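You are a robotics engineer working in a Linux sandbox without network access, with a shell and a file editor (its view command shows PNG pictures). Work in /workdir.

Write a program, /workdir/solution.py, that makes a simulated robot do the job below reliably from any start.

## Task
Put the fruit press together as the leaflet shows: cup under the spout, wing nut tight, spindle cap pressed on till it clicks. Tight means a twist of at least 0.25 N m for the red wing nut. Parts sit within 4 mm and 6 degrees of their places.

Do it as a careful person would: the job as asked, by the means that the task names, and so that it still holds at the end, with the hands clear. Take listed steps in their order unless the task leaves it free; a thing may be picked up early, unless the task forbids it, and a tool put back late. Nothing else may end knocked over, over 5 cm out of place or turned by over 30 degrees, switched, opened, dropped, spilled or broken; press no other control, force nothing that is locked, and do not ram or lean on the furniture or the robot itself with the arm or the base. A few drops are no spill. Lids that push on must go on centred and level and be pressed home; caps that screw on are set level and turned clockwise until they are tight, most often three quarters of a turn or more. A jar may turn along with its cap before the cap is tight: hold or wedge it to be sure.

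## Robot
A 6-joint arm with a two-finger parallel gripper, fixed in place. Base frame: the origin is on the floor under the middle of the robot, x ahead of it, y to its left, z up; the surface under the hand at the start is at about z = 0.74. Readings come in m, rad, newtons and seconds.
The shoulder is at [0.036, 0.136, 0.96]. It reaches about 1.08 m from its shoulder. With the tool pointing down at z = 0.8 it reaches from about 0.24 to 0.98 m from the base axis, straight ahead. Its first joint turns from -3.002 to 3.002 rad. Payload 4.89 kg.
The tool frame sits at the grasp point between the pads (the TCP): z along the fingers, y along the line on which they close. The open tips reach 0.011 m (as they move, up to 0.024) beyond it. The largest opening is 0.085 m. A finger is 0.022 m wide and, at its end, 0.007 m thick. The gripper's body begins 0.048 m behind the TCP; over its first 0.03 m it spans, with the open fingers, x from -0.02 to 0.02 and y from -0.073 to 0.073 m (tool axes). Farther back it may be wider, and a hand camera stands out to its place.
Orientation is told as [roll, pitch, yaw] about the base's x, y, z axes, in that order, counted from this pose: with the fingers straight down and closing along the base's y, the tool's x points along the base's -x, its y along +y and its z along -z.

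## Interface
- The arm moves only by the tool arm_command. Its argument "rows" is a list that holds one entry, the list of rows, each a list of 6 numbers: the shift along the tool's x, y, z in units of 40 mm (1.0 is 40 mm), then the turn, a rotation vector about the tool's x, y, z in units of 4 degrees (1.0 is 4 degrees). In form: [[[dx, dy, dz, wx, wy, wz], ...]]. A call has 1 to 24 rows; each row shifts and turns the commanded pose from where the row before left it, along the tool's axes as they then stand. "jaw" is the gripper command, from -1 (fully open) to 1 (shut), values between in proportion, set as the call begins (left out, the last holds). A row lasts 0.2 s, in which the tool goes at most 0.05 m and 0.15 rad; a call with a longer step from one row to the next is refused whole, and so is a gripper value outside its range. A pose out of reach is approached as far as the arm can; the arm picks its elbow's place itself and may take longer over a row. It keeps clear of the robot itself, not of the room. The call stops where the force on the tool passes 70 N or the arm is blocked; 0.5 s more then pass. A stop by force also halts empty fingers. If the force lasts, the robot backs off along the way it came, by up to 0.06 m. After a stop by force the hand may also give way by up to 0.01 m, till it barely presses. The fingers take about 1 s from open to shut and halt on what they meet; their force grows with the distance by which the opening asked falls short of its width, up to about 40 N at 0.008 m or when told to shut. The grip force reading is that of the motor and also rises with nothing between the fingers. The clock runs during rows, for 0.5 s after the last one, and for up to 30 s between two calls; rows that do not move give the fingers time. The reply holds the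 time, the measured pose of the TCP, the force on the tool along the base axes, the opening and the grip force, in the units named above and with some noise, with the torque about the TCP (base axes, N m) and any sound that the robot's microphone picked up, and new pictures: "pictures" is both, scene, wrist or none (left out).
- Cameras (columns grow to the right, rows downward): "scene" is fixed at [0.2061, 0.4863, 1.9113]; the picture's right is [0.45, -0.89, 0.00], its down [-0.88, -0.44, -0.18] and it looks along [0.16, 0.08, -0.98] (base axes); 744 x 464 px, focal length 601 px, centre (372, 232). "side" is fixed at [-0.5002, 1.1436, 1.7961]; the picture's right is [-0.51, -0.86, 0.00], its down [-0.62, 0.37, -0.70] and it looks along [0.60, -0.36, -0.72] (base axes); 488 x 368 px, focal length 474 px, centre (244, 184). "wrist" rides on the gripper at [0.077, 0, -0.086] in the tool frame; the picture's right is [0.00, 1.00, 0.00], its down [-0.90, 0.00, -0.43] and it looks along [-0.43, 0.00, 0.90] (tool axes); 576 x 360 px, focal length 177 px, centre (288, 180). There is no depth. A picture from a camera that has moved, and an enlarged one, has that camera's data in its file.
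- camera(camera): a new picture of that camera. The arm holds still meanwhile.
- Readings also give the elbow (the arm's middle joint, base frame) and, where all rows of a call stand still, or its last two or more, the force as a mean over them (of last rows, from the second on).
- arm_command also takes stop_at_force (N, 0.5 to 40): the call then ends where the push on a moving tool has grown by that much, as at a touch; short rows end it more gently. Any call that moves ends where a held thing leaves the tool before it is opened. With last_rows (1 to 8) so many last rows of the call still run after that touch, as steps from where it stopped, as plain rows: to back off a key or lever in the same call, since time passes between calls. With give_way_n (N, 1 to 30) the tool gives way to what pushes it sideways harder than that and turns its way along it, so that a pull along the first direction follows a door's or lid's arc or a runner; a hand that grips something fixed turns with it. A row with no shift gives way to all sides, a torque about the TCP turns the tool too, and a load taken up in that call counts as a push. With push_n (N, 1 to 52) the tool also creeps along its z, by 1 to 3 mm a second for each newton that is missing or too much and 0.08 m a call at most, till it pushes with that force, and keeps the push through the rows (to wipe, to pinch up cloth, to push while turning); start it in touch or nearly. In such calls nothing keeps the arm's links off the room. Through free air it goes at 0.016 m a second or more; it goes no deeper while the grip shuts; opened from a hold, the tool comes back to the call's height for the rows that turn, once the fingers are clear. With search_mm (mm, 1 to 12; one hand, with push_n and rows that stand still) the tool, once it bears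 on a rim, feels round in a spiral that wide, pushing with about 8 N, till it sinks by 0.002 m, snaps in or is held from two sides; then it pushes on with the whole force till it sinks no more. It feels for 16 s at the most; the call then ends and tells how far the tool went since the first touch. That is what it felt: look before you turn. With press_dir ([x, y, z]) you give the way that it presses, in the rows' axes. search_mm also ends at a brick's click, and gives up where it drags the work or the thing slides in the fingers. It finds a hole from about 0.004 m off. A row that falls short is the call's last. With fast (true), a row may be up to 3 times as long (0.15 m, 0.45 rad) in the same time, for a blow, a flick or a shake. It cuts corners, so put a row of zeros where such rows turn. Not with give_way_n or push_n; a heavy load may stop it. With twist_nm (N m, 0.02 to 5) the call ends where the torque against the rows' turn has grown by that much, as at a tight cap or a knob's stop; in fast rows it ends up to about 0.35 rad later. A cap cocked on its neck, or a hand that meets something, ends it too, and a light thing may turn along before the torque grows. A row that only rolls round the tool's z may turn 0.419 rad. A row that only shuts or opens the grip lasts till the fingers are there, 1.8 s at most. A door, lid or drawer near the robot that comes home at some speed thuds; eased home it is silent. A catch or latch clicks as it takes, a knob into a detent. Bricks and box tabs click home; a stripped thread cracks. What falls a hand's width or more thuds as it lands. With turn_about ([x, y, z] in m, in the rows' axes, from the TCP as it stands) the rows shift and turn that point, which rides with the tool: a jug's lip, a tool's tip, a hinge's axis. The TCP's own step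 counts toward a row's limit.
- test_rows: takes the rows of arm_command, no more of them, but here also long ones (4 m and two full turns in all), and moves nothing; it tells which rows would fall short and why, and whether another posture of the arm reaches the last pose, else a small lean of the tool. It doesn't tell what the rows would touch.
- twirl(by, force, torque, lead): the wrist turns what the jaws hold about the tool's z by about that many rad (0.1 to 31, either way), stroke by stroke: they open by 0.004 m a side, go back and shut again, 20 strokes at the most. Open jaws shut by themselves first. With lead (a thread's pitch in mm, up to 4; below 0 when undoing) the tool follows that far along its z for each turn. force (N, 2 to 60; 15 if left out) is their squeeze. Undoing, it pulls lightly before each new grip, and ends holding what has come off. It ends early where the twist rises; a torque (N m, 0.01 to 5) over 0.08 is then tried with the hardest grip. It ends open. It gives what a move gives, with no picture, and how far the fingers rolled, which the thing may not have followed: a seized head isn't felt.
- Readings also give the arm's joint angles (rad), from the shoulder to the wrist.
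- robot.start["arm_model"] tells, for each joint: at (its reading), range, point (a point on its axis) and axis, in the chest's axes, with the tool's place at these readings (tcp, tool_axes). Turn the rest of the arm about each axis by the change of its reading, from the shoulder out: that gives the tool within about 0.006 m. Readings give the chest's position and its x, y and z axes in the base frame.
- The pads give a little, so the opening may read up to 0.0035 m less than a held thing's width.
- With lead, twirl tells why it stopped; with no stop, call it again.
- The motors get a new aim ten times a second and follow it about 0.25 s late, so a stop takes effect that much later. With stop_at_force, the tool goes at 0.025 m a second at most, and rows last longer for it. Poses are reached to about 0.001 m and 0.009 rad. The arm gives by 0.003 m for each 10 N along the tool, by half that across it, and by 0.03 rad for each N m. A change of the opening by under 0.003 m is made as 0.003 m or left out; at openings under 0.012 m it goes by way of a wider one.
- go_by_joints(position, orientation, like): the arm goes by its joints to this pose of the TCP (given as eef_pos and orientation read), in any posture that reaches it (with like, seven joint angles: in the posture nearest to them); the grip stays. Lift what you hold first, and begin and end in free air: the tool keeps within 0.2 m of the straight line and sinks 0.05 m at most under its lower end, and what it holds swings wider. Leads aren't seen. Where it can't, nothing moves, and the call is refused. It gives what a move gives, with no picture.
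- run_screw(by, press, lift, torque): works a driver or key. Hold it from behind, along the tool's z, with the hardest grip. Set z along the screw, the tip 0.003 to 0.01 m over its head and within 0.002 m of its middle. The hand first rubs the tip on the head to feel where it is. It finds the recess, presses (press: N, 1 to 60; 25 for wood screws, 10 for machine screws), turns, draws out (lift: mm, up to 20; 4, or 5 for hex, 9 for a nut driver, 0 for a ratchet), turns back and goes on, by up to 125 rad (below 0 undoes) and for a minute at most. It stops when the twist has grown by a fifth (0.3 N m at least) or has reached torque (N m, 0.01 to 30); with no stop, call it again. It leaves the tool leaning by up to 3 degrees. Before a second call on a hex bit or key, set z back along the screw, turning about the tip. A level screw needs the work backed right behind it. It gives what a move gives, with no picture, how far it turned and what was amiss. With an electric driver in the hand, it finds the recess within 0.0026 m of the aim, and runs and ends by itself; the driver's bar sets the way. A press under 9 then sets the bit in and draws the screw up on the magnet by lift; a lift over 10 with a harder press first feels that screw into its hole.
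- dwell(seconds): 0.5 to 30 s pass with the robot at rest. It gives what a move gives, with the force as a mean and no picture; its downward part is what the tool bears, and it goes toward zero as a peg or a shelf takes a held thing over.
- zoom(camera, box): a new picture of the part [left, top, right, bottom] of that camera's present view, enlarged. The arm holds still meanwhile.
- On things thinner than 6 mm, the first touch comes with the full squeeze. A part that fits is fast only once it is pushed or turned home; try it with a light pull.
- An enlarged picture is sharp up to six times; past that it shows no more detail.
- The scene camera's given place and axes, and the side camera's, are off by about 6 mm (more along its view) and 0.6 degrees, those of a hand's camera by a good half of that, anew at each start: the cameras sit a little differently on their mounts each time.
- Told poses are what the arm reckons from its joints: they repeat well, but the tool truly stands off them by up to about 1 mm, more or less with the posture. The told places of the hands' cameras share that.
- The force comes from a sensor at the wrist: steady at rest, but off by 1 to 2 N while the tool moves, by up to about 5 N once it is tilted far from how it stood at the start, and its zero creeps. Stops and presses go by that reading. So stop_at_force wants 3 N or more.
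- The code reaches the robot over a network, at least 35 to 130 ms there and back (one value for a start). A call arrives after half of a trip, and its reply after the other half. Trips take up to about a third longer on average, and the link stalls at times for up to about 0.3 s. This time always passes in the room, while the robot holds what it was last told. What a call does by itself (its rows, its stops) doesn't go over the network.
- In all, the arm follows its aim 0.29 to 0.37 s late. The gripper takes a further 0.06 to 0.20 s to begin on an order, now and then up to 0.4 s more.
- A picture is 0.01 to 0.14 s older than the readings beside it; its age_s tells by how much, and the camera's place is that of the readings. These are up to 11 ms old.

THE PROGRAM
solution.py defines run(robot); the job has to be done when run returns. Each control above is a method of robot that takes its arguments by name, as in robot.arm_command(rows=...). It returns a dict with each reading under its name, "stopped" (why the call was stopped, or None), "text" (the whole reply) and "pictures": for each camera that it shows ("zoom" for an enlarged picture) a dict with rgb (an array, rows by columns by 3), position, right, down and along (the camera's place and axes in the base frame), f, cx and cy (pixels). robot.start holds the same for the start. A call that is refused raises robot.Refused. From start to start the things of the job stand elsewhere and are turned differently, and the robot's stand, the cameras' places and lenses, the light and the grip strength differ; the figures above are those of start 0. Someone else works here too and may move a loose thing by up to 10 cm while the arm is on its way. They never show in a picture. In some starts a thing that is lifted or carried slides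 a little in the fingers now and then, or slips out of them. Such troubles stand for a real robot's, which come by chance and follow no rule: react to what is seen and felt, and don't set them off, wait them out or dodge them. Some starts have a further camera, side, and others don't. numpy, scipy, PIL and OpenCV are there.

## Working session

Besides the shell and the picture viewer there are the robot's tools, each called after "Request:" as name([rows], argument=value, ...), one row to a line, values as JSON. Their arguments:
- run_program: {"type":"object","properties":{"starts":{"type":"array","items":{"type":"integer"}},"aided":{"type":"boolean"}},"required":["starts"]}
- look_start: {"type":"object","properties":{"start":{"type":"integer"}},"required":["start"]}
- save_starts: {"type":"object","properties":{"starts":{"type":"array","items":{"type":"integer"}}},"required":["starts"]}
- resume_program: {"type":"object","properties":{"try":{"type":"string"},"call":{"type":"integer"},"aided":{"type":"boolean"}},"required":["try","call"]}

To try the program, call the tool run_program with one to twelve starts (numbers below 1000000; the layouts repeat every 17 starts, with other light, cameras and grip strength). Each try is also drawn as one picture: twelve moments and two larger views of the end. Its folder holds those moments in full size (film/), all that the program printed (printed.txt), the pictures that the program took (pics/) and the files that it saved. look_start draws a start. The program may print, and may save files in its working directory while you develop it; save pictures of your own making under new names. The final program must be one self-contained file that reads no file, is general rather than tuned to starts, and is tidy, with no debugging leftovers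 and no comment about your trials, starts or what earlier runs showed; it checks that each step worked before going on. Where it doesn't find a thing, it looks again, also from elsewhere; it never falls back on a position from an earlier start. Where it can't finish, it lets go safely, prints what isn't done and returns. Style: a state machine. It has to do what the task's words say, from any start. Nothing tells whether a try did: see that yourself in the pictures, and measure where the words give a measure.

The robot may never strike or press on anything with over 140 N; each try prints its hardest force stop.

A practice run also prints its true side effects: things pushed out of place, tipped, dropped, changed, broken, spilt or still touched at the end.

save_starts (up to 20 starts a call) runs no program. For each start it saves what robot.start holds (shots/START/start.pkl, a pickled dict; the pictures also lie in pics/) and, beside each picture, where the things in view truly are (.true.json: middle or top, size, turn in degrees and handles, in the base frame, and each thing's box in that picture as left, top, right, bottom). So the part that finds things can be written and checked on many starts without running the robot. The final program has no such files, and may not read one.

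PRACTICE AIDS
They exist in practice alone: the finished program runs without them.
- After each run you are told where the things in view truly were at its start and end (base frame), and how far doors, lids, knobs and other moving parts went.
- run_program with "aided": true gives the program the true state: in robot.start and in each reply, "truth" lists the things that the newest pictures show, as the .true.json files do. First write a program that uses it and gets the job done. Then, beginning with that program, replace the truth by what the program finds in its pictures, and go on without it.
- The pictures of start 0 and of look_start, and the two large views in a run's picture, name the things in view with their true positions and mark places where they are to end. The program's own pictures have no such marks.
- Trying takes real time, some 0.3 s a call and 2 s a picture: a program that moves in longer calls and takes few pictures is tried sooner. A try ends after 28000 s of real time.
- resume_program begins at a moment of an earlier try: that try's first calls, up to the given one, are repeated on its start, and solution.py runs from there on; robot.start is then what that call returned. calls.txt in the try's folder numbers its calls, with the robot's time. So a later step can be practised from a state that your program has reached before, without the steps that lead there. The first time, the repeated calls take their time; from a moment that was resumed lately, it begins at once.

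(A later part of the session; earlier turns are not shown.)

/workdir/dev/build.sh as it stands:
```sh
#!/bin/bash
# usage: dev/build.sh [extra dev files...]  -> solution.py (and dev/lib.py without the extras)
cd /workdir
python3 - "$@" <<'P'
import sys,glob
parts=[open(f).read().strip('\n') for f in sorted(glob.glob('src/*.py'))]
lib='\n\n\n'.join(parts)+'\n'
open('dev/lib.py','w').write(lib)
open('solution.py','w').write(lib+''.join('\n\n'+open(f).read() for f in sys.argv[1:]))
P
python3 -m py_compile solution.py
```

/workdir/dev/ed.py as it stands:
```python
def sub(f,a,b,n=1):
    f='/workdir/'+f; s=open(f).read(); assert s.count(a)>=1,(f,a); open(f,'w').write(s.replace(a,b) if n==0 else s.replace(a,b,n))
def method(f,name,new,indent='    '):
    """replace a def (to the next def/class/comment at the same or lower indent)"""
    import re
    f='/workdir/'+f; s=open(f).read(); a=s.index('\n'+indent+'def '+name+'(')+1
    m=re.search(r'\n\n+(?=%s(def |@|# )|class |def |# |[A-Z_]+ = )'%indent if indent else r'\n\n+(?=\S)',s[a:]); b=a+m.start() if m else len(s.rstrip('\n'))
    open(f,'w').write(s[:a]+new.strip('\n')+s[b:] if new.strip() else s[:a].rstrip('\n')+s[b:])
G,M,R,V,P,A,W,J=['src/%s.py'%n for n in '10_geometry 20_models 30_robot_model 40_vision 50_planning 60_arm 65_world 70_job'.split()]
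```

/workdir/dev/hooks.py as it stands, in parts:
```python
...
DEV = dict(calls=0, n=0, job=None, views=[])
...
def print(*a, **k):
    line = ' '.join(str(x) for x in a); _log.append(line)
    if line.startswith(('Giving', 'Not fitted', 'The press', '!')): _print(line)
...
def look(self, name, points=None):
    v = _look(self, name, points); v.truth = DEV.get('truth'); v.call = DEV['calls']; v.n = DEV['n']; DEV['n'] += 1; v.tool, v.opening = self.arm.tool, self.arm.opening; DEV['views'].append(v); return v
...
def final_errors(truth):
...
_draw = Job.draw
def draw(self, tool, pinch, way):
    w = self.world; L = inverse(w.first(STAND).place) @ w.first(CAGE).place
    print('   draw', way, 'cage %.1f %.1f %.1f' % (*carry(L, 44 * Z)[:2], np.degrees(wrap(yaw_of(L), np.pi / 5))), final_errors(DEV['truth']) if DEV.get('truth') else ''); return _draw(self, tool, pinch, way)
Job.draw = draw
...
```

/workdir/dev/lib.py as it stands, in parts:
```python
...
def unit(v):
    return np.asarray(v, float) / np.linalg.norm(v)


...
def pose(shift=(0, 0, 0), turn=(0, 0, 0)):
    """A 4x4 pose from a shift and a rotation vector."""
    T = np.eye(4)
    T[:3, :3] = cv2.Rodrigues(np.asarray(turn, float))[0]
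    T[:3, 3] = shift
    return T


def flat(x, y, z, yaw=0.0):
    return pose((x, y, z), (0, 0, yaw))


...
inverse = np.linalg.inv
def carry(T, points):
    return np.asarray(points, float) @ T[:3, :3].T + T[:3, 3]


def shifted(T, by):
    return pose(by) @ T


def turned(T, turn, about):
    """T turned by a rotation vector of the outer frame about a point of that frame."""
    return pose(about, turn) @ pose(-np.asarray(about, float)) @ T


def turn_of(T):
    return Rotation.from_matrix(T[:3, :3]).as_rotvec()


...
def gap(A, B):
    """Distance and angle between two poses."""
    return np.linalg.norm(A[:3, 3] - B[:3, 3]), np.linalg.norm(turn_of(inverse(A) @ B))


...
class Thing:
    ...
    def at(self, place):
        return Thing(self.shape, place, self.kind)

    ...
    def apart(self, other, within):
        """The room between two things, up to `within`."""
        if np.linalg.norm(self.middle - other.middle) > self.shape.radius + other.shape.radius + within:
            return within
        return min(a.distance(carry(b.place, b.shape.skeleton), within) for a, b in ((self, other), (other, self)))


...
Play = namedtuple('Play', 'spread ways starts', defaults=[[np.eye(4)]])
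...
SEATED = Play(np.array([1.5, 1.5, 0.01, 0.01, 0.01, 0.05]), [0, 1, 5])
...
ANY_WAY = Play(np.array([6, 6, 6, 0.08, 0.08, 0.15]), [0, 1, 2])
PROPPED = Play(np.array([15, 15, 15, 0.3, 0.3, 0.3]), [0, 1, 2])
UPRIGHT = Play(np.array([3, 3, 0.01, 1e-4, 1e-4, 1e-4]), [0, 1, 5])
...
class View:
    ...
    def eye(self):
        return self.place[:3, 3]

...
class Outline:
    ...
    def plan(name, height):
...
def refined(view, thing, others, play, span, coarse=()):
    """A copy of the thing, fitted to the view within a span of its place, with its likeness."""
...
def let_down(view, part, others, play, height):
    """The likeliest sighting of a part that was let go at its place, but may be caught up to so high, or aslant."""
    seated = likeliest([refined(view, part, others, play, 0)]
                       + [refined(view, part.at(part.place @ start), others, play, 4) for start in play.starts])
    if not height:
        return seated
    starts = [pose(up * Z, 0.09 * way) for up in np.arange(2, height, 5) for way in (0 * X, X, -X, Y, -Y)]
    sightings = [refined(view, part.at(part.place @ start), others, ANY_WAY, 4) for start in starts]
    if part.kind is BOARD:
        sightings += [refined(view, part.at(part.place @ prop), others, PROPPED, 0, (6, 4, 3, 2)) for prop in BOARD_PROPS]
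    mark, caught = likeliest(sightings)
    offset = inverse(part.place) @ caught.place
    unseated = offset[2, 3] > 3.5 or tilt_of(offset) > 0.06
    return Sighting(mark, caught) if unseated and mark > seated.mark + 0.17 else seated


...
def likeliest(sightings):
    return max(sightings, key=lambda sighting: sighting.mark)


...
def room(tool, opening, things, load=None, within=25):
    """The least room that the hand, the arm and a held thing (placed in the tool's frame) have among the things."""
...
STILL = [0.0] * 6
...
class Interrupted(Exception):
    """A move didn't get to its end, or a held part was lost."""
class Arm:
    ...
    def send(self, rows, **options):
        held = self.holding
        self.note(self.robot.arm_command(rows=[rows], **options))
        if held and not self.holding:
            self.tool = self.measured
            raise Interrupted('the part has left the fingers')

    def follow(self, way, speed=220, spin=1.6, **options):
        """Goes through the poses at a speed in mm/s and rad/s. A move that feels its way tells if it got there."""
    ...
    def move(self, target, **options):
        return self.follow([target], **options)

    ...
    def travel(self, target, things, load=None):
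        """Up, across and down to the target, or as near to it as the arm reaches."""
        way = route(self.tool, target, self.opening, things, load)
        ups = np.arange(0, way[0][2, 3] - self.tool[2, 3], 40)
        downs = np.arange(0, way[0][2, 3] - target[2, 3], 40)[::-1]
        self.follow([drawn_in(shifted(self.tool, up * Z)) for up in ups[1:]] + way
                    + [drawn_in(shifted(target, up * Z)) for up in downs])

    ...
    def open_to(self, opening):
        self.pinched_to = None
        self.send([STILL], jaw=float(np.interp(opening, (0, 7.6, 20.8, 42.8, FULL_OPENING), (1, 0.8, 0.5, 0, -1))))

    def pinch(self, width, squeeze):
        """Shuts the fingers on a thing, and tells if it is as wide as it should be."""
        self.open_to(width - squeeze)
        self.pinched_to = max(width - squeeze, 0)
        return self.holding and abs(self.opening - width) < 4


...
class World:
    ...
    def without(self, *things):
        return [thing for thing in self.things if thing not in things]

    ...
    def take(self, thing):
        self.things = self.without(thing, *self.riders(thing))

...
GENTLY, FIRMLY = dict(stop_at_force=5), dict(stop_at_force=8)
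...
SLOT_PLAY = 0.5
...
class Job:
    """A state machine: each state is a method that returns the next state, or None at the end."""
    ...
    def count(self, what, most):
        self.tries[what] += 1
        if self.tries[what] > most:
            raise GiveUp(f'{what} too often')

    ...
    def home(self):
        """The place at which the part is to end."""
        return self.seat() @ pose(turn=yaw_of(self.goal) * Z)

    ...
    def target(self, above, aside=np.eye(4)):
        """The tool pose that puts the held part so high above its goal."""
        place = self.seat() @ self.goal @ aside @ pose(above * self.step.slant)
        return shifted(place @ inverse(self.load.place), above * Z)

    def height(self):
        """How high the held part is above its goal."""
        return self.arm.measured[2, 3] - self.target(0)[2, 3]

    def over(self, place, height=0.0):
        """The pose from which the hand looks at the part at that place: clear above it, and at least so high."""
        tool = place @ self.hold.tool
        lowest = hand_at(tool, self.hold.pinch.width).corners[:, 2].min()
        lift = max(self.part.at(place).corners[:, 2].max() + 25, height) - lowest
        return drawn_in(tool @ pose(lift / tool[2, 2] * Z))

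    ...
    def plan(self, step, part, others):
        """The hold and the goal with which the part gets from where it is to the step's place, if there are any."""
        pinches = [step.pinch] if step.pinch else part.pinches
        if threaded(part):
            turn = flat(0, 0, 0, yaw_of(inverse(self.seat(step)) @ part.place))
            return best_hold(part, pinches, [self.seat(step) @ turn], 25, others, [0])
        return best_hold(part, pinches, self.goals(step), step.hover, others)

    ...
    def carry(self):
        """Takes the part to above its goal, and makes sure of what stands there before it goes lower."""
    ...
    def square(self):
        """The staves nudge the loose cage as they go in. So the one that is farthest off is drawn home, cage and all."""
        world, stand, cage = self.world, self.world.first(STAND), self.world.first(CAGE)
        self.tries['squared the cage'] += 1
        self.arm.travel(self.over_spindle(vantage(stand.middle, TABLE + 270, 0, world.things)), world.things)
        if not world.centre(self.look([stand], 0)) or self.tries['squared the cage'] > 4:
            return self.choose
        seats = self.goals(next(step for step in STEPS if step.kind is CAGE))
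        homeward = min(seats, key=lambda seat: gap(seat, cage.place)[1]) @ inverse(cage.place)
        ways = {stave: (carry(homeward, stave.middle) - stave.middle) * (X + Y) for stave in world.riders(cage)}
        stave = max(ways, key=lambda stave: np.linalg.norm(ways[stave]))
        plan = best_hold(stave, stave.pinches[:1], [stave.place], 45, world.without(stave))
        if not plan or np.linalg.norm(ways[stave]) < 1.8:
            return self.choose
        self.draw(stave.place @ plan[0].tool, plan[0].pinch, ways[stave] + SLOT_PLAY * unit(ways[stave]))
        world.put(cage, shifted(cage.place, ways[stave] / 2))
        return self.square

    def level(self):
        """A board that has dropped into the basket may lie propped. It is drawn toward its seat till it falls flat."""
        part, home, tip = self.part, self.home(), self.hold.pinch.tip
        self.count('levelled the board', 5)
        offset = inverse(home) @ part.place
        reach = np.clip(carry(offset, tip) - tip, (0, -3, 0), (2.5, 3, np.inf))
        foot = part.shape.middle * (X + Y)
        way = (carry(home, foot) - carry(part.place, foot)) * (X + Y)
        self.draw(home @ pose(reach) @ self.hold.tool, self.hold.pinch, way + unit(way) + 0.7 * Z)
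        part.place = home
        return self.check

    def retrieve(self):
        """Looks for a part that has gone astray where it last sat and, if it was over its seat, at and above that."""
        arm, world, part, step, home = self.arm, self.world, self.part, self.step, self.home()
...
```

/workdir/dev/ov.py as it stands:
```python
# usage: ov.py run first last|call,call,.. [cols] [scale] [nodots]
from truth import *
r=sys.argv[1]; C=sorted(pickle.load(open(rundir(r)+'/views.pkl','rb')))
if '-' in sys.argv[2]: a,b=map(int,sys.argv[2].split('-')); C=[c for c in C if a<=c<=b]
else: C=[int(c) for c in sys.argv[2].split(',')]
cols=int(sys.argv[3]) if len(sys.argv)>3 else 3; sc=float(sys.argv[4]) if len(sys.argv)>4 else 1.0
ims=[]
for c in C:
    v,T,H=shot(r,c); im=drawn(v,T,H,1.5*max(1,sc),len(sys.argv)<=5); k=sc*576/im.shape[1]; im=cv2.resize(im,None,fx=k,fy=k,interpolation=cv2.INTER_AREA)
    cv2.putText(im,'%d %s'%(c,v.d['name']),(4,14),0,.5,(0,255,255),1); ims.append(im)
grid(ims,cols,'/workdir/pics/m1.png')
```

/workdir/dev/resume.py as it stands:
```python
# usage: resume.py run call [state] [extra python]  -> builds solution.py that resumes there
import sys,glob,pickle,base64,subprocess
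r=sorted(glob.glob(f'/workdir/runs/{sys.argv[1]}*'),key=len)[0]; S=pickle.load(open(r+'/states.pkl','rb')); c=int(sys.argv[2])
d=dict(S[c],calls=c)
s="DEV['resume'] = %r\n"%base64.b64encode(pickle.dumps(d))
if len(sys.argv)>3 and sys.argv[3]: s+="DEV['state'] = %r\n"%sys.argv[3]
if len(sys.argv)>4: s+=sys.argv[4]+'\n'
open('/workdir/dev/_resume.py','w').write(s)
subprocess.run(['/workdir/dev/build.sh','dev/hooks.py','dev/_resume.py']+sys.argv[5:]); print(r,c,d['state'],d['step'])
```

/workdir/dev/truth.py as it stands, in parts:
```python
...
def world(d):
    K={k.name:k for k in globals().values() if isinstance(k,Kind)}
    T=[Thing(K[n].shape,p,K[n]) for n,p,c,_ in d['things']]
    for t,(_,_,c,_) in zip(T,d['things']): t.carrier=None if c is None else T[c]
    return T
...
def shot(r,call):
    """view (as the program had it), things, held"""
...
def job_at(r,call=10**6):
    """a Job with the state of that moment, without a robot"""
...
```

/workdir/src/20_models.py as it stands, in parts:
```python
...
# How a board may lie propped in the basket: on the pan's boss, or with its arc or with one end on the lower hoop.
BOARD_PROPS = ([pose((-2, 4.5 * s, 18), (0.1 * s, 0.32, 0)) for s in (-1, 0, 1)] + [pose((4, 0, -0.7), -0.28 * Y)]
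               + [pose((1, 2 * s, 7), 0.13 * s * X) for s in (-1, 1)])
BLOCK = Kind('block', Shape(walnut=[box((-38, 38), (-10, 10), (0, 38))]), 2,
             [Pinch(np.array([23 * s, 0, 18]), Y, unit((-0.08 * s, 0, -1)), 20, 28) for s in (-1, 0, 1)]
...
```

```bash
cd /workdir && cat runs/046_start156/log.txt | cut -c1-330; cd dev; python3 ov.py 046_start156 349-500 2 1.0
```

```text
board 1 CHECK #349-351 cpu1.9 board:0.66,0.66,0.37,0.35 dboard[-2.0 -4.5 18.0 | -6.2 18.1 0.3] Tstand(1.4 -0.5 0.1 0 t0) Tcage(0.4 -0.9 0.0 0 t0) Tpan(-0.1 -2.0 0.0 -0 t0) Tboard(5.1 -0.2 23.1 -1 t19)
   draw [-4.68 -5.05  0.7 ] cage -0.8 -0.2 -0.7 cup 1.1/-0/0 pan 1.9/0/0 cage 1.3/-1/0 board 6.0/1/19 block 475.2/-20/0 staves(10) 2.4/1/0
   #352 t651.4 jaw=0.27 z223.8 F [-0.4, -0.3, 0.7] M [0.03, -0.02, 0.02] w31.2/0N 
   #356 t656.8 stop_at_force=5.00 z153.1 F [0.3, 0.1, 1.9] M [0.04, 0.0, 0.03] w31.2/0N 
   #357 t658.9 jaw=0.72 z153.5 F [-0.1, -0.2, 3.3] M [0.04, 0.06, 0.03] w18.7/29N 
   #358 t660.6 stop_at_force=12.00 z153.7 F [3.4, 1.5, 1.3] M [0.1, -0.06, 0.06] w18.7/30N 
   #359 t661.8 jaw=0.27 z153.5 F [0.3, -0.4, 0.4] M [0.07, 0.06, 0.01] w30.7/0N 
board 1 LEVEL #351-360 cpu0.1 dboard[7.5 6.3 -15.9 | 6.2 -18.1 -0.3] Tstand(1.4 -0.5 0.1 0 t0) Tcage(3.4 1.1 0.0 0 t0) Tpan(1.9 0.0 0.0 -0 t0) Tboard(6.3 -0.3 0.0 -5 t18)
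board 1 CHECK #360-362 cpu2.2 board:0.31,0.31,0.30,0.30 dboard[0.2 -0.1 0.1 | 0.1 0.2 4.2] Tstand(1.4 -0.5 0.1 0 t0) Tcage(3.4 1.1 0.0 0 t0) Tpan(1.9 0.0 0.0 -0 t0) Tboard(6.1 -0.2 0.1 -1 t18)
board 1 RETRIEVE #362-364 cpu6.6 board:0.59,0.59,0.58,0.48 dboard[0.8 1.6 16.9 | -0.0 17.0 0.5] Tstand(1.4 -0.5 0.1 0 t0) Tcage(3.4 1.1 0.0 0 t0) Tpan(1.9 0.0 0.0 -0 t0) Tboard(5.2 -1.8 17.0 -1 t18)
   draw [0.13 4.87 0.7 ] cage -0.8 -0.2 -0.7 cup 1.1/-0/0 pan 1.2/0/0 cage 2.5/-1/0 board 4.8/5/18 block 475.2/-20/0 staves(10) 3.1/1/0
   #365 t679.1 jaw=0.27 z245.1 F [-0.2, -0.5, 0.8] M [0.06, 0.0, 0.01] w30.7/0N 
   #369 t685.0 stop_at_force=5.00 z152.6 F [0.1, -0.4, 2.7] M [0.09, 0.03, 0.03] w30.7/0N 
   #370 t686.5 jaw=0.72 z153.4 F [-1.5, -1.8, 3.4] M [-0.01, 0.04, 0.0] w18.7/29N 
   #371 t688.1 stop_at_force=12.00 z153.8 F [0.4, -3.9, 3.2] M [-0.1, 0.06, -0.01] w18.7/29N 
   #372 t689.8 jaw=0.27 z153.8 F [0.4, -0.2, 0.1] M [0.02, 0.06, 0.01] w30.7/0N 
board 1 LEVEL #364-373 cpu0.1 dboard[4.0 -1.6 -16.5 | 0.5 -17.2 -4.7] Tstand(1.4 -0.5 0.1 0 t0) Tcage(3.4 -1.9 0.0 0 t0) Tpan(1.9 -2.0 0.0 -0 t0) Tboard(5.3 -2.8 1.0 -4 t18)
board 1 CHECK #373-375 cpu1.8 board:0.40,0.38,0.35,0.32 dboard[4.6 -3.3 -0.3 | 0.2 -0.6 4.3] Tstand(1.4 -0.5 0.1 0 t0) Tcage(3.4 -1.9 0.0 0 t0) Tpan(1.9 -2.0 0.0 -0 t0) Tboard(1.2 1.1 0.8 -0 t18)
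board 1 RETRIEVE #375-377 cpu5.7 board:0.50,0.50,0.50,0.45 dboard[-4.2 2.4 17.9 | 0.5 17.8 0.1] Tstand(1.4 -0.5 0.1 0 t0) Tcage(3.4 -1.9 0.0 0 t0) Tpan(1.9 -2.0 0.0 -0 t0) Tboard(5.5 -1.6 18.6 0 t18)
   draw [-1.93  1.68  0.7 ] cage -0.8 -0.2 -0.7 cup 1.1/-0/0 pan 0.9/0/0 cage 2.0/-1/0 board 4.2/4/18 block 475.2/-20/0 staves(10) 2.9/1/0
   #378 t705.2 jaw=0.27 z244.9 F [-0.4, -0.6, 0.9] M [0.07, -0.04, 0.02] w30.7/0N 
   #382 t711.4 stop_at_force=5.00 z153.2 F [0.2, -0.3, 0.6] M [0.05, 0.05, 0.02] w30.7/0N 
   #383 t713.6 jaw=0.72 z153.7 F [-0.2, -0.9, 2.8] M [0.1, 0.02, 0.0] w18.7/30N 
   #384 t714.9 stop_at_force=12.00 z153.9 F [2.7, -2.8, 1.4] M [0.05, 0.01, 0.01] w18.7/30N 
   #385 t716.2 jaw=0.27 z153.6 F [0.1, -0.4, 0.6] M [0.05, 0.03, 0.01] w30.7/0N 
board 1 LEVEL #377-386 cpu0.1 dboard[5.3 1.0 -16.8 | -0.0 -17.3 -4.4] Tstand(1.4 -0.5 0.1 0 t0) Tcage(3.4 -1.9 0.0 0 t0) Tpan(1.9 -2.0 0.0 -0 t0) Tboard(6.3 -2.8 0.0 -4 t18)
board 1 CHECK #386-388 cpu1.8 board:0.34,0.34,0.31,0.30 dboard[3.3 -1.4 -0.1 | -0.1 -0.1 0.9] Tstand(1.4 -0.5 0.1 0 t0) Tcage(3.4 -1.9 0.0 0 t0) Tpan(1.9 -2.0 0.0 -0 t0) Tboard(3.2 -1.0 -0.0 -3 t18)
```

```bash
cd /workdir/dev && cat > b10.py <<'E'
from truth import *
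j=job_at('044_start156',349); w=j.world; part=j.part; home=j.home(); others=w.without(part); h=j.hold
tip=h.pinch.tip
def tool(dx,dz,lean): return home@pose((dx,0,dz))@turned(np.eye(4),lean*Y,tip)@h.tool
for op in (31,26,19):
  for dz in (10,):
    print('opening',op,'dz',dz)
    for lean in (-.05,0,.05,.1,.15,.2,.25,.3):
        print('  lean %5.2f'%lean,' '.join('%5.1f'%room(tool(dx,dz,lean),op,others) for dx in (-6,-4,-2,0,2,4,6,8,10)))
for T in BOARD_PROPS[:2]+[pose((0.8,0,16.9),.3*Y)]:
    p=part.at(home@T); print([ (t.kind.name,round(p.apart(t,5),1)) for t in others if p.apart(t,5)<5])
E
python3 b10.py; python3 ov.py 046_start156 349-500 2 1.0
```

```text
opening 31 dz 10
  lean -0.05  -7.2  -5.3  -3.5  -1.6   0.3   2.2   1.9   1.9   1.9
  lean  0.00  -3.2  -1.3   0.6   2.5   1.5   1.2   1.2   1.2   1.0
  lean  0.05   0.8   2.7   2.2   0.7   0.4   0.4   0.4   0.4  -0.2
  lean  0.10   3.8   1.8   0.3  -0.5  -0.5  -0.5  -0.5  -0.5  -1.2
  lean  0.15   1.5  -0.1  -1.1  -1.5  -1.5  -1.5  -1.5  -1.9  -2.3
  lean  0.20  -0.5  -1.2  -2.7  -2.7  -2.7  -2.7  -2.5  -2.8  -3.9
  lean  0.25  -1.9  -2.8  -3.9  -3.5  -3.9  -3.0  -3.7  -3.8  -4.3
  lean  0.30  -3.2  -3.9  -3.5  -4.4  -3.4  -4.2  -4.3  -5.0  -5.6
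opening 26 dz 10
  lean -0.05  -7.2  -5.3  -3.5  -1.6   0.3   2.2   1.9   1.6   1.6
  lean  0.00  -3.2  -1.3   0.6   2.5   2.6   1.2   0.9   0.9   0.9
  lean  0.05   0.8   2.7   2.6   2.2   0.7   0.0   0.0   0.1   0.1
  lean  0.10   3.8   2.3   1.5   0.5  -0.9  -0.9  -0.9  -0.9  -0.9
  lean  0.15   1.7   0.8   0.2  -1.3  -1.9  -1.9  -1.9  -1.9  -2.1
  lean  0.20   0.0  -0.2  -1.8  -2.9  -3.0  -3.0  -3.0  -2.9  -3.1
  lean  0.25  -1.2  -2.3  -2.9  -4.3  -3.5  -4.1  -3.0  -3.8  -4.2
  lean  0.30  -2.8  -3.5  -4.4  -3.6  -4.4  -3.8  -3.8  -4.7  -4.9
opening 19 dz 10
  lean -0.05  -7.2  -5.3  -3.5  -1.6   0.3   2.2   2.9   1.9   1.2
  lean  0.00  -3.2  -1.3   0.6   2.5   3.4   2.3   1.4   0.5   0.5
  lean  0.05   0.8   2.4   3.6   2.9   1.7   1.1  -0.3  -0.3  -0.3
  lean  0.10   1.7   2.5   2.6   1.0   1.0  -0.6  -1.2  -1.2  -1.2
  lean  0.15   1.8   2.0   0.6   0.6  -1.0  -2.2  -2.2  -2.2  -2.2
  lean  0.20   1.6  -0.1  -0.2  -1.4  -2.6  -3.4  -3.4  -3.4  -3.2
  lean  0.25  -0.3  -1.5  -1.9  -3.3  -4.0  -4.0  -4.4  -3.5  -3.3
  lean  0.30  -1.9  -2.9  -4.0  -3.9  -4.1  -4.5  -4.1  -3.8  -4.7
[('stand', np.float64(0.7)), ('pan', np.float64(0.5)), ('cage', np.float64(0.0)), ('stave', np.float64(1.0)), ('stave', np.float64(-2.0)), ('stave', np.float64(4.5)), ('stave', np.float64(-0.5))]
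[('stand', np.float64(1.7)), ('pan', np.float64(1.2)), ('cage', np.float64(2.1)), ('stave', np.float64(4.2)), ('stave', np.float64(-1.1)), ('stave', np.float64(4.6)), ('stave', np.float64(-1.6)), ('stave', np.float64(3.4))]
[('stand', np.float64(4.6)), ('pan', np.float64(1.2)), ('cage', np.float64(-0.5)), ('stave', np.float64(3.4)), ('stave', np.float64(-2.9)), ('stave', np.float64(1.7)), ('stave', np.float64(-3.4)), ('stave', np.float64(2.6))]
```

View /workdir/pics/m1.png

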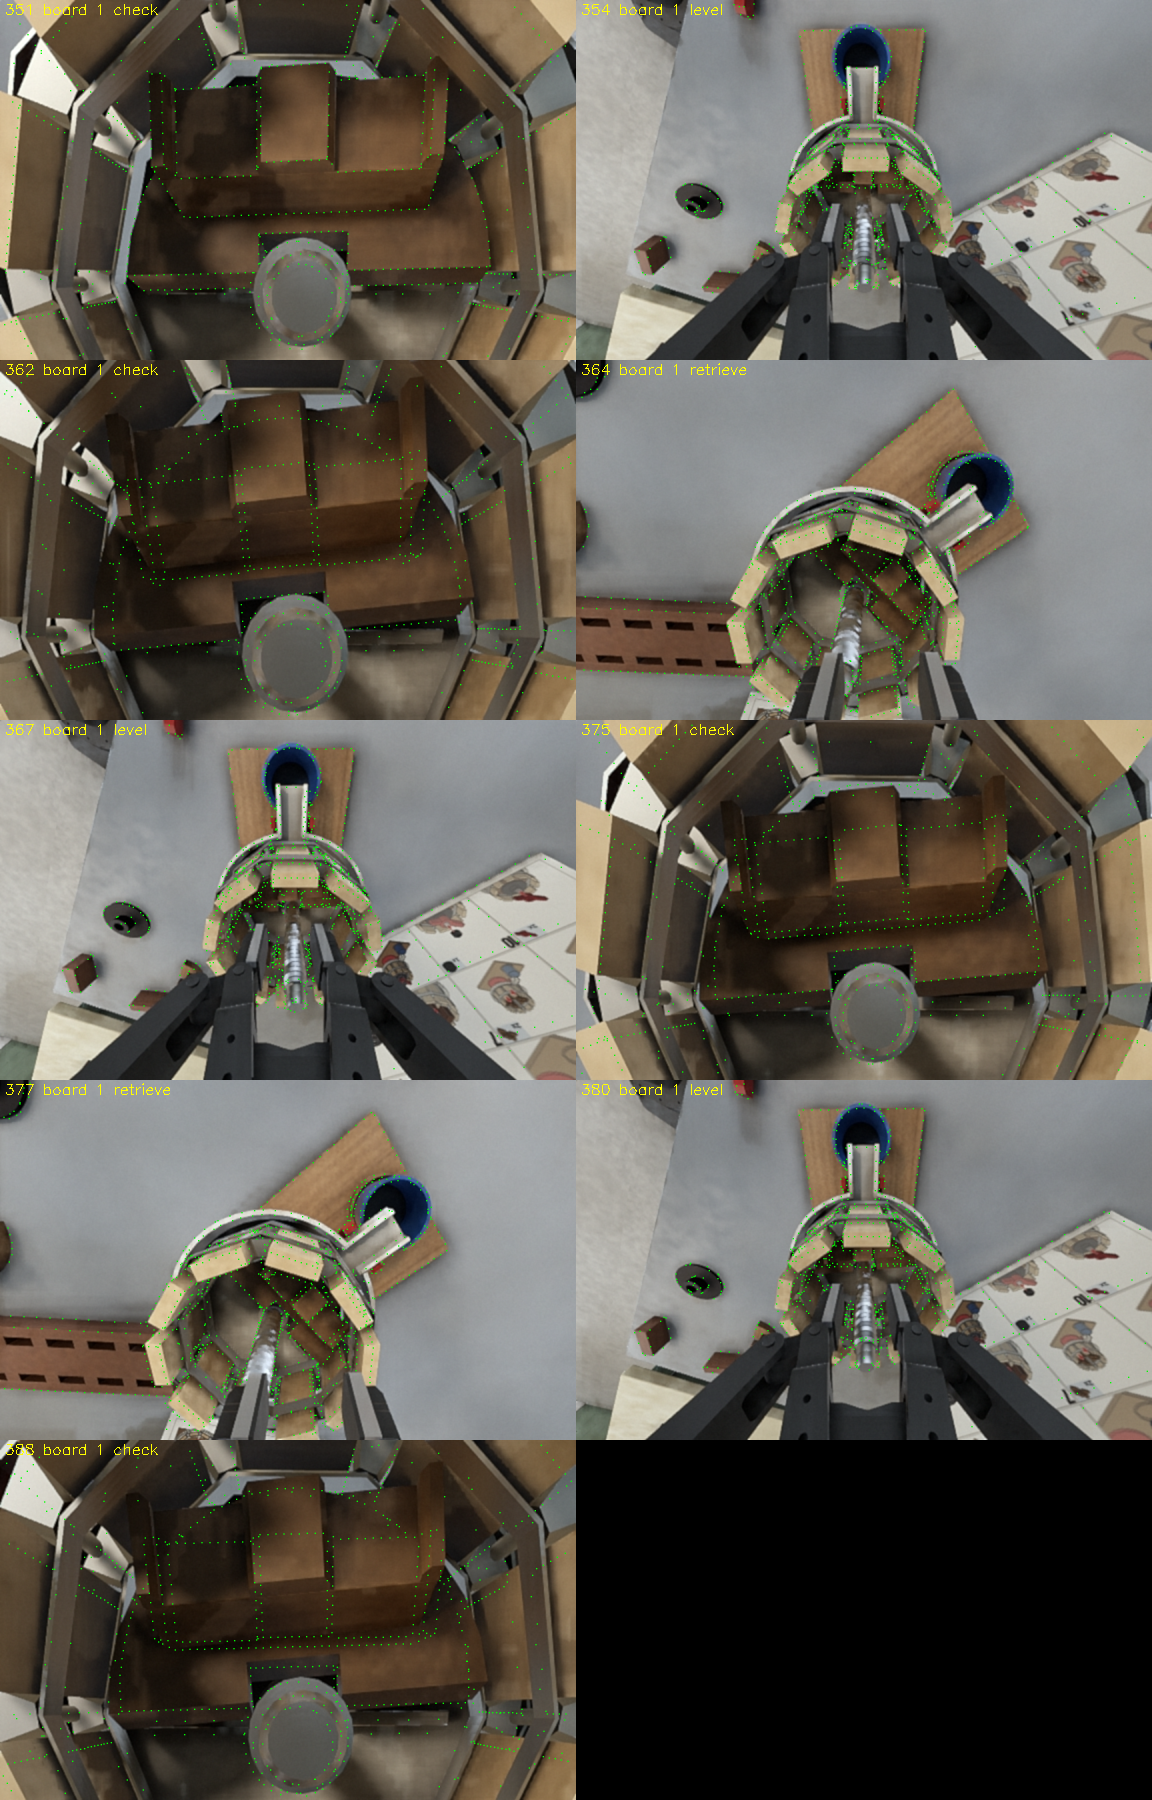

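```bash
cd /workdir/dev && cat > b8.py <<'E'
from truth import *
import time
cases=[('046_start156',c,349) for c in (351,362,375,388,364,377)]+[('044_start156',c,349) for c in (350,352,354,357)]
SL=Play(PROPPED.spread,[0,1,5])
for r,c,s in cases:
    v=shot(r,c)[0]; j=job_at('044_start156',s); part=j.part; home=j.home(); others=j.world.without(part); p=part.at(home)
    def fm(T): L=inverse(home)@T; return '%s%s'%(L[:3,3].round(1),np.degrees(turn_of(L)).round(0))
    print(r,c,'seated %.2f'%likeliest([refined(v,p,others,SEATED,0),refined(v,p,others,SEATED,4)]).mark)
    for nm,play,sp,R in (('P',PROPPED,0,(6,4,3,2)),('P8',PROPPED,0,(8,6,5,4,3,2)),('S6',SL,6,(4,3,2)),('S6b',SL,6,(6,4,3,2))):
        t0=time.time(); S=[refined(v,p.at(home@T),others,play,sp,R) for T in BOARD_PROPS]
        b=likeliest(S); print('  %4s'%nm,' '.join('%.2f'%s.mark for s in S),fm(b.thing.place),'%.1fs'%(time.time()-t0))
E
python3 b8.py
```

```text
046_start156 351 seated 0.34
     P 0.66 0.66 0.37 0.15 0.29 0.34 [-2.  -4.5 18. ][-6. 18.  0.] 0.7s
    P8 0.66 0.66 0.66 0.21 0.38 0.32 [-2.  -4.5 18. ][-6. 18.  0.] 1.0s
    S6 0.66 0.66 0.48 0.22 0.37 0.34 [-2.  -4.5 18. ][-6. 18.  0.] 0.8s
   S6b 0.66 0.66 0.66 0.32 0.38 0.34 [-2.  -4.5 18. ][-6. 18.  0.] 0.9s
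046_start156 362 seated 0.23
     P 0.26 0.26 0.28 0.19 0.27 0.24 [-2.2  1.4 21.7][-3. 19. -0.] 0.7s
    P8 0.32 0.46 0.46 0.23 0.31 0.28 [-0.1  1.  18. ][-2. 19.  3.] 1.1s
    S6 0.68 0.68 0.68 0.31 0.24 0.31 [ 0.8  0.9 16.5][-1. 18.  5.] 0.8s
   S6b 0.68 0.68 0.68 0.32 0.24 0.28 [ 0.8  0.9 16.5][-1. 18.  5.] 0.9s
046_start156 375 seated 0.38
     P 0.35 0.40 0.31 0.21 0.27 0.26 [-1.5 -1.9 19.6][-2. 20.  2.] 0.6s
    P8 0.69 0.69 0.56 0.22 0.30 0.29 [ 0.  -2.  16.8][ 0. 18.  4.] 0.8s
    S6 0.69 0.69 0.70 0.33 0.27 0.35 [ 0.  -2.  16.8][ 0. 18.  4.] 0.6s
   S6b 0.70 0.69 0.69 0.32 0.27 0.39 [ 0.  -2.  16.8][ 0. 18.  4.] 0.7s
046_start156 388 seated 0.26
     P 0.34 0.34 0.30 0.22 0.23 0.24 [-1.4 -1.7 20.8][-4. 21.  0.] 0.6s
    P8 0.33 0.53 0.33 0.21 0.29 0.30 [ 0.7 -2.  17.3][-2. 19.  3.] 0.9s
    S6 0.68 0.68 0.68 0.32 0.26 0.28 [ 1.3 -2.  16.4][-1. 18.  4.] 0.7s
   S6b 0.68 0.68 0.68 0.33 0.26 0.30 [ 1.3 -2.  16.3][-1. 18.  4.] 0.8s
046_start156 364 seated 0.20
     P 0.31 0.48 0.59 0.18 0.23 0.23 [ 1.   1.6 17. ][-1. 17.  5.] 0.3s
    P8 0.39 0.52 0.59 0.23 0.19 0.23 [ 1.1  1.5 16.7][-0. 17.  5.] 0.3s
    S6 0.51 0.59 0.48 0.26 0.20 0.29 [ 1.1  1.4 16.5][-0. 16.  5.] 0.3s
   S6b 0.51 0.58 0.59 0.25 0.23 0.28 [ 1.2  1.5 16.7][-0. 17.  5.] 0.3s
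046_start156 377 seated 0.28
     P 0.44 0.50 0.50 0.20 0.19 0.21 [ 0.1 -1.2 17.5][ 0. 17.  4.] 0.3s
    P8 0.44 0.43 0.51 0.23 0.23 0.27 [ 0.1 -1.2 17.8][ 0. 17.  4.] 0.3s
    S6 0.44 0.51 0.45 0.23 0.30 0.24 [ 0.  -1.3 17.4][ 0. 17.  4.] 0.3s
   S6b 0.44 0.47 0.51 0.22 0.40 0.22 [ 0.  -1.3 18. ][ 0. 17.  4.] 0.3s
044_start156 350 seated 0.23
     P 0.70 0.71 0.48 0.28 0.45 0.26 [-1.7 -4.5 18.3][-6. 18.  0.] 0.5s
    P8 0.53 0.71 0.52 0.27 0.47 0.41 [-1.7 -4.5 18.3][-6. 18.  0.] 0.7s
    S6 0.70 0.55 0.48 0.27 0.29 0.26 [-1.7 -4.5 18.3][-6. 18.  0.] 0.5s
   S6b 0.70 0.71 0.49 0.25 0.29 0.26 [-1.7 -4.5 18.3][-6. 18.  0.] 0.5s
044_start156 352 seated 0.29
     P 0.52 0.52 0.47 0.27 0.38 0.31 [-2.8 -4.2 18. ][-6. 19.  0.] 0.3s
    P8 0.53 0.53 0.53 0.27 0.54 0.53 [-2.4 -4.  18.1][-6. 18.  0.] 0.3s
    S6 0.53 0.54 0.38 0.24 0.41 0.31 [-2.7 -4.1 18.3][-6. 19.  0.] 0.3s
   S6b 0.52 0.52 0.53 0.25 0.36 0.29 [-2.7 -4.2 18.1][-6. 19.  0.] 0.3s
044_start156 354 seated 0.20
     P 0.35 0.32 0.28 0.15 0.21 0.17 [-2.5 -5.9 20.5][-7. 19.  0.] 0.2s
    P8 0.34 0.32 0.28 0.17 0.22 0.28 [-2.5 -6.  20.7][-7. 19.  1.] 0.3s
    S6 0.35 0.28 0.28 0.19 0.23 0.24 [-2.6 -5.9 20.5][-7. 19.  0.] 0.3s
   S6b 0.34 0.31 0.28 0.20 0.23 0.23 [-2.5 -6.  20.7][-7. 19.  1.] 0.3s
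044_start156 357 seated 0.31
     P 0.52 0.52 0.38 0.27 0.52 0.24 [-2.2 -4.3 17.1][-6. 17.  0.] 0.2s
    P8 0.52 0.52 0.51 0.27 0.52 0.25 [-2.3 -4.3 17.3][-6. 17.  0.] 0.3s
    S6 0.52 0.52 0.51 0.36 0.41 0.29 [-2.3 -4.3 17.4][-6. 17.  0.] 0.3s
   S6b 0.52 0.52 0.52 0.36 0.52 0.29 [-2.3 -4.3 17.4][-6. 17.  0.] 0.3s
```

```bash
cd /workdir/dev && cat > _e.py <<'E'
from ed import *
sub(M,"""BOARD_PROPS = ([pose((-2, 4.5 * s, 18), (0.1 * s, 0.32, 0)) for s in (-1, 0, 1)] + [pose((4, 0, -0.7), -0.28 * Y)]
               + [pose((1, 2 * s, 7), 0.13 * s * X) for s in (-1, 1)])
""","""BOARD_PROPS = ([pose((-1, 3 * s, 17.5), (0.07 * s, 0.32, 0)) for s in (-1, 0, 1)] + [pose((4, 0, -0.7), -0.28 * Y)]
               + [pose((1, 2 * s, 7), 0.13 * s * X) for s in (-1, 1)])
""")
sub(V,"PROPPED = Play(np.array([15, 15, 15, 0.3, 0.3, 0.3]), [0, 1, 2])","PROPPED = Play(np.array([15, 15, 15, 0.3, 0.3, 0.3]), [0, 1, 5])")
sub(V,"others, PROPPED, 0, (6, 4, 3, 2))","others, PROPPED, 6, (6, 4, 3, 2))")
method(J,'draw','''
    def draw(self, start, end, pinch):
        """Feels its way down to a fitted part, pinches it, takes it from one tool pose to another and lets go of it."""
        arm = self.arm
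        arm.open_to(pinch.opening)
        arm.travel(start @ pose(-43 * Z), self.world.things)
        self.cameras.look('wrist')
        arm.move(start @ pose(-24 * Z), speed=50)
        arm.move(start, **GENTLY)
        if gap(arm.tool, start)[0] < 6:
            arm.open_to(pinch.width - 8)
            arm.move(shifted(end, (arm.tool - start)[2, 3] * Z), speed=10, spin=0.1, stop_at_force=12)
            arm.open_to(pinch.opening)
        arm.move(start @ pose(-43 * Z), speed=50)
''')
sub(J,"""        self.draw(stave.place @ plan[0].tool, plan[0].pinch, ways[stave] + SLOT_PLAY * unit(ways[stave]))
""","""        tool = stave.place @ plan[0].tool
        self.draw(tool, shifted(tool, ways[stave] + SLOT_PLAY * unit(ways[stave])), plan[0].pinch)
""")
method(J,'level','''
    def level(self):
        """A board that has dropped into the basket may lie propped. Swung a little about its tooth, it falls flat."""
        part, home, hold = self.part, self.home(), self.hold
        self.count('levelled the board', 5)
        offset = inverse(home) @ part.place
        _, side, up = carry(offset, hold.pinch.tip) - hold.pinch.tip
        lean = np.clip(turn_of(offset)[1], -0.05, 0.05) * Y
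        start = home @ turned(pose((3, side, up)), lean, hold.pinch.tip + up * Z) @ hold.tool
        end = home @ turned(pose((3, 0, up + 2)), -lean, hold.pinch.tip + up * Z) @ hold.tool
        self.draw(start, end, hold.pinch)
        part.place = home
        return self.check
''')
H='dev/hooks.py'
sub(H,"def draw(self, tool, pinch, way):","def draw(self, start, end, pinch):")
sub(H,"print('   draw', way,","print('   draw', (end - start)[:3, 3],")
sub(H,"return _draw(self, tool, pinch, way)","return _draw(self, start, end, pinch)")
E
python3 _e.py && cd .. && python3 dev/resume.py 044_start156 349 '' "DEV['stop']=lambda job,name: len(job.fitted)==14"
```

```text
/workdir/runs/044_start156 349 check board 1
```

Request:
resume_program(try="044_start156", call=349, aided=true)

```text
start 156: the program ran to its end; ended at 666 s after 13 calls; force stops 0; side effects: none; picture: runs/047_start156/film.png
truly, at the start (base frame, m): press stand middle [0.502, 0.672, 0.845], turned -86.0 degrees; blue juice cup middle [0.464, 0.444, 0.766], turned -51.0 degrees; white juice pan middle [0.29, 0.938, 0.751], turned -40.0 degrees; hoop cage middle [0.221, 0.714, 0.773], turned 138.0 degrees; stave middle [0.679, 0.58, 0.792], turned -47.0 degrees; stave middle [0.709, 0.547, 0.792], turned -47.0 degrees; stave middle [0.74, 0.514, 0.792], turned -47.0 degrees; stave middle [0.77, 0.481, 0.792], turned -47.0 degrees; stave middle [0.801, 0.448, 0.792], turned -47.0 degrees; stave middle [0.714, 0.613, 0.792], turned -47.0 degrees; stave middle [0.744, 0.58, 0.792], turned -47.0 degrees; stave middle [0.775, 0.547, 0.792], turned -47.0 degrees; stave middle [0.805, 0.514, 0.792], turned -47.0 degrees; stave middle [0.836, 0.48, 0.792], turned -47.0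 degrees; half-round pressing board middle [0.623, 0.482, 0.761], turned -60.0 degrees; pressing block middle [0.671, 0.186, 0.759], turned -117.0 degrees
truly, at the end (base frame, m): press stand middle [0.48, 0.645, 0.845], turned -97.0 degrees; blue juice cup middle [0.399, 0.654, 0.782], turned -95.0 degrees; white juice pan middle [0.505, 0.643, 0.831], turned -97.0 degrees; hoop cage middle [0.522, 0.64, 0.857], turned 118.0 degrees; stave middle [0.549, 0.696, 0.868], turned -26.0 degrees; stave middle [0.577, 0.67, 0.868], turned 118.0 degrees; stave middle [0.511, 0.701, 0.868], turned 10.0 degrees; stave middle [0.584, 0.632, 0.868], turned 82.0 degrees; stave middle [0.477, 0.683, 0.868], turned 46.0 degrees; stave middle [0.568, 0.597, 0.868], turned 46.0 degrees; stave middle [0.461, 0.649, 0.868], turned 82.0 degrees; stave middle [0.534, 0.579, 0.868], turned 10.0 degrees; stave middle [0.467, 0.61, 0.868], turned 118.0 degrees; stave middle [0.496, 0.584, 0.868], turned -26.0 degrees; half-round pressing board middle [0.495, 0.645, 0.845], turned 83.0 degrees; pressing block middle [0.671, 0.186, 0.759], turned -117.0 degrees
fitted 14 rss 137
```

```bash
cd /workdir && cat runs/047_start156/log.txt | cut -c1-330; cd dev; python3 ov.py 047_start156 349-500 3 0.8
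```

```text
board 1 CHECK #349-351 cpu2.0 board:0.66,0.66,0.66,0.38 dboard[-2.0 -4.5 18.0 | -6.3 18.1 0.3] Tstand(1.4 -0.5 0.1 0 t0) Tcage(0.4 -0.9 0.0 0 t0) Tpan(-0.1 -2.0 0.0 -0 t0) Tboard(5.1 -0.2 23.1 -1 t19)
   draw [ 2.38 -1.37  2.41] cage -0.8 -0.2 -0.7 cup 1.1/-0/0 pan 1.9/0/0 cage 1.3/-1/0 board 6.0/1/19 block 475.2/-20/0 staves(10) 2.4/1/0
   #352 t651.5 jaw=0.27 z223.4 F [-0.2, -0.2, 0.7] M [0.03, 0.0, 0.02] w31.2/0N 
   #356 t656.8 stop_at_force=5.00 z153.0 F [0.7, 0.2, 1.9] M [0.09, 0.01, 0.02] w31.2/0N 
   #357 t658.8 jaw=0.72 z153.6 F [-1.7, 0.8, 2.7] M [0.11, 0.02, 0.03] w18.7/30N 
   #358 t660.7 stop_at_force=12.00 z155.3 F [0.0, -0.4, -0.3] M [0.04, 0.01, 0.01] w18.7/30N 
   #359 t662.0 jaw=0.27 z155.3 F [-0.2, -0.2, 0.3] M [0.02, -0.01, 0.01] w30.7/0N 
board 1 LEVEL #351-360 cpu0.1 dboard[7.5 6.3 -15.9 | 6.3 -18.1 -0.3] Tstand(1.4 -0.5 0.1 0 t0) Tcage(1.4 -0.9 0.0 0 t0) Tpan(-0.1 -2.0 0.0 -0 t0) Tboard(0.5 -2.9 0.0 -0 t0)
board 1 CHECK #360-362 cpu1.7 board:0.75,0.75,0.75,0.70 dboard[0.7 -1.5 0.1 | 0.3 0.2 0.1] Tstand(1.4 -0.5 0.1 0 t0) Tcage(1.4 -0.9 0.0 0 t0) Tpan(-0.1 -2.0 0.0 -0 t0) Tboard(-0.0 -1.3 0.1 -0 t0)
```

```bash
cd /workdir && cat > dev/x_bdrop.py <<'E'
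_tick = Job.tick_off
def _tick2(self):
    H = DEV['heights'].get(self.step.name)
    if not H: return _tick(self)
    h, lean = H.pop(0); self.tries.clear(); part = self.part; part.place = self.home(); arm = self.arm; p = self.hold.pinch
    print('!cycle', self.step.name, h, lean, final_errors(DEV['truth']))
    arm.open_to(p.opening); arm.travel(self.over(part.place), self.world.things); self.cameras.look('wrist')
    tool = part.place @ self.hold.tool; arm.move(shifted(tool, 22 * Z), speed=80); arm.move(tool, **GENTLY); arm.pinch(p.width, 8)
    self.world.take(part); self.load = part.at(inverse(arm.tool) @ part.place)
    arm.follow([shifted(arm.tool, 3 * Z), self.target(15), self.target(h)], speed=20, stop_at_force=12)
    arm.move(turned(arm.tool, self.home()[:3, :3] @ np.array(lean), carry(arm.tool @ self.load.place, p.tip)), spin=.1, stop_at_force=8)
    print('!at', round(self.height(), 1))
    arm.open_to(p.width + 3); arm.send([STILL] * 3)
    raise Interrupted('drop')
Job.tick_off = _tick2
E
python3 dev/resume.py 044_start156 349 '' "DEV['stop']=lambda job,name: len(job.fitted)==15
DEV['heights']={'board 1':[(25,(0,0,0)),(45,(0,.04,0)),(70,(0,0,0)),(94,(0,0,0)),(75,(0,.06,0)),(60,(0,-.04,0))],'board 2':[(30,(0,.03,0)),(55,(0,0,0)),(75,(.03,0,0)),(96,(0,0,0)),(85,(0,.08,0))]}" dev/x_bdrop.py
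```

```text
/workdir/runs/044_start156 349 check board 1
```

Request:
resume_program(try="044_start156", call=349, aided=true)

```text
start 156: the program ran to its end; ended at 1039 s after 248 calls; force stops 0; side effects: none; picture: runs/048_start156/film.png
truly, at the start (base frame, m): press stand middle [0.502, 0.672, 0.845], turned -86.0 degrees; blue juice cup middle [0.464, 0.444, 0.766], turned -51.0 degrees; white juice pan middle [0.29, 0.938, 0.751], turned -40.0 degrees; hoop cage middle [0.221, 0.714, 0.773], turned 138.0 degrees; stave middle [0.679, 0.58, 0.792], turned -47.0 degrees; stave middle [0.709, 0.547, 0.792], turned -47.0 degrees; stave middle [0.74, 0.514, 0.792], turned -47.0 degrees; stave middle [0.77, 0.481, 0.792], turned -47.0 degrees; stave middle [0.801, 0.448, 0.792], turned -47.0 degrees; stave middle [0.714, 0.613, 0.792], turned -47.0 degrees; stave middle [0.744, 0.58, 0.792], turned -47.0 degrees; stave middle [0.775, 0.547, 0.792], turned -47.0 degrees; stave middle [0.805, 0.514, 0.792], turned -47.0 degrees; stave middle [0.836, 0.48, 0.792], turned -47.0 degrees; half-round pressing board middle [0.623, 0.482, 0.761], turned -60.0 degrees; pressing block middle [0.671, 0.186, 0.759], turned -117.0 degrees
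truly, at the end (base frame, m): press stand middle [0.48, 0.645, 0.845], turned -97.0 degrees; blue juice cup middle [0.399, 0.654, 0.782], turned -95.0 degrees; white juice pan middle [0.504, 0.643, 0.831], turned -97.0 degrees; hoop cage middle [0.524, 0.64, 0.857], turned 118.0 degrees; stave middle [0.551, 0.696, 0.868], turned -26.0 degrees; stave middle [0.579, 0.67, 0.868], turned 118.0 degrees; stave middle [0.513, 0.702, 0.868], turned 10.0 degrees; stave middle [0.585, 0.632, 0.868], turned 82.0 degrees; stave middle [0.479, 0.683, 0.868], turned 46.0 degrees; stave middle [0.568, 0.597, 0.868], turned 46.0 degrees; stave middle [0.462, 0.649, 0.868], turned 82.0 degrees; stave middle [0.535, 0.58, 0.868], turned 10.0 degrees; stave middle [0.47, 0.61, 0.868], turned 118.0 degrees; stave middle [0.497, 0.584, 0.868], turned -26.0 degrees; half-round pressing board middle [0.495, 0.643, 0.845], turned 83.0 degrees; pressing block middle [0.671, 0.186, 0.759], turned -117.0 degrees
!cycle board 1 25 (0, 0, 0) cup 1.1/-0/0 pan 1.9/0/0 cage 0.3/-0/0 board 2.5/1/0 block 475.2/-20/0 staves(10) 2.1/1/0
!at 24.7
!cycle board 1 45 (0, 0.04, 0) cup 1.1/-0/0 pan 1.9/0/0 cage 0.3/-0/0 board 1.2/1/0 block 475.2/-20/0 staves(10) 2.1/1/0
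!at 44.5
!cycle board 1 70 (0, 0, 0) cup 1.1/-0/0 pan 1.9/0/0 cage 0.3/-1/0 board 1.7/1/0 block 475.2/-20/0 staves(10) 1.9/1/0
!at 69.6
!cycle board 1 94 (0, 0, 0) cup 1.1/-0/0 pan 1.9/0/0 cage 0.7/-1/0 board 1.4/3/0 block 475.2/-20/0 staves(10) 1.9/1/0
!at 93.4
!cycle board 1 75 (0, 0.06, 0) cup 1.1/-0/0 pan 1.9/0/0 cage 1.3/-1/0 board 0.3/-0/0 block 475.2/-20/0 staves(10) 1.9/1/0
!at 75.2
!cycle board 1 60 (0, -0.04, 0) cup 1.1/-0/0 pan 1.9/0/0 cage 1.3/-1/0 board 1.2/1/0 block 475.2/-20/0 staves(10) 1.9/1/0
!at 59.3
!cycle board 2 30 (0, 0.03, 0) cup 1.1/-0/0 pan 1.9/0/0 cage 1.3/-1/0 board 1.1/-0/0 block 475.2/-20/0 staves(10) 2.4/1/0
!at 29.7
!cycle board 2 55 (0, 0, 0) cup 1.1/-0/0 pan 1.9/0/0 cage 2.3/-1/0 board 2.1/-0/0 block 475.2/-20/0 staves(10) 2.5/1/0
!at 55.0
!cycle board 2 75 (0.03, 0, 0) cup 1.1/-0/0 pan 1.9/0/0 cage 2.6/-1/0 board 2.1/-0/0 block 475.2/-20/0 staves(10) 2.5/1/0
!at 75.3
!cycle board 2 96 (0, 0, 0) cup 1.1/-0/0 pan 1.1/0/0 cage 2.6/-1/0 board 1.1/-0/0 block 475.2/-20/0 staves(10) 2.5/1/0
!at 95.1
!cycle board 2 85 (0, 0.08, 0) cup 1.1/-0/0 pan 1.1/0/0 cage 2.6/-1/0 board 1.1/-0/0 block 475.2/-20/0 staves(10) 2.5/1/0
fitted 15 rss 140
```

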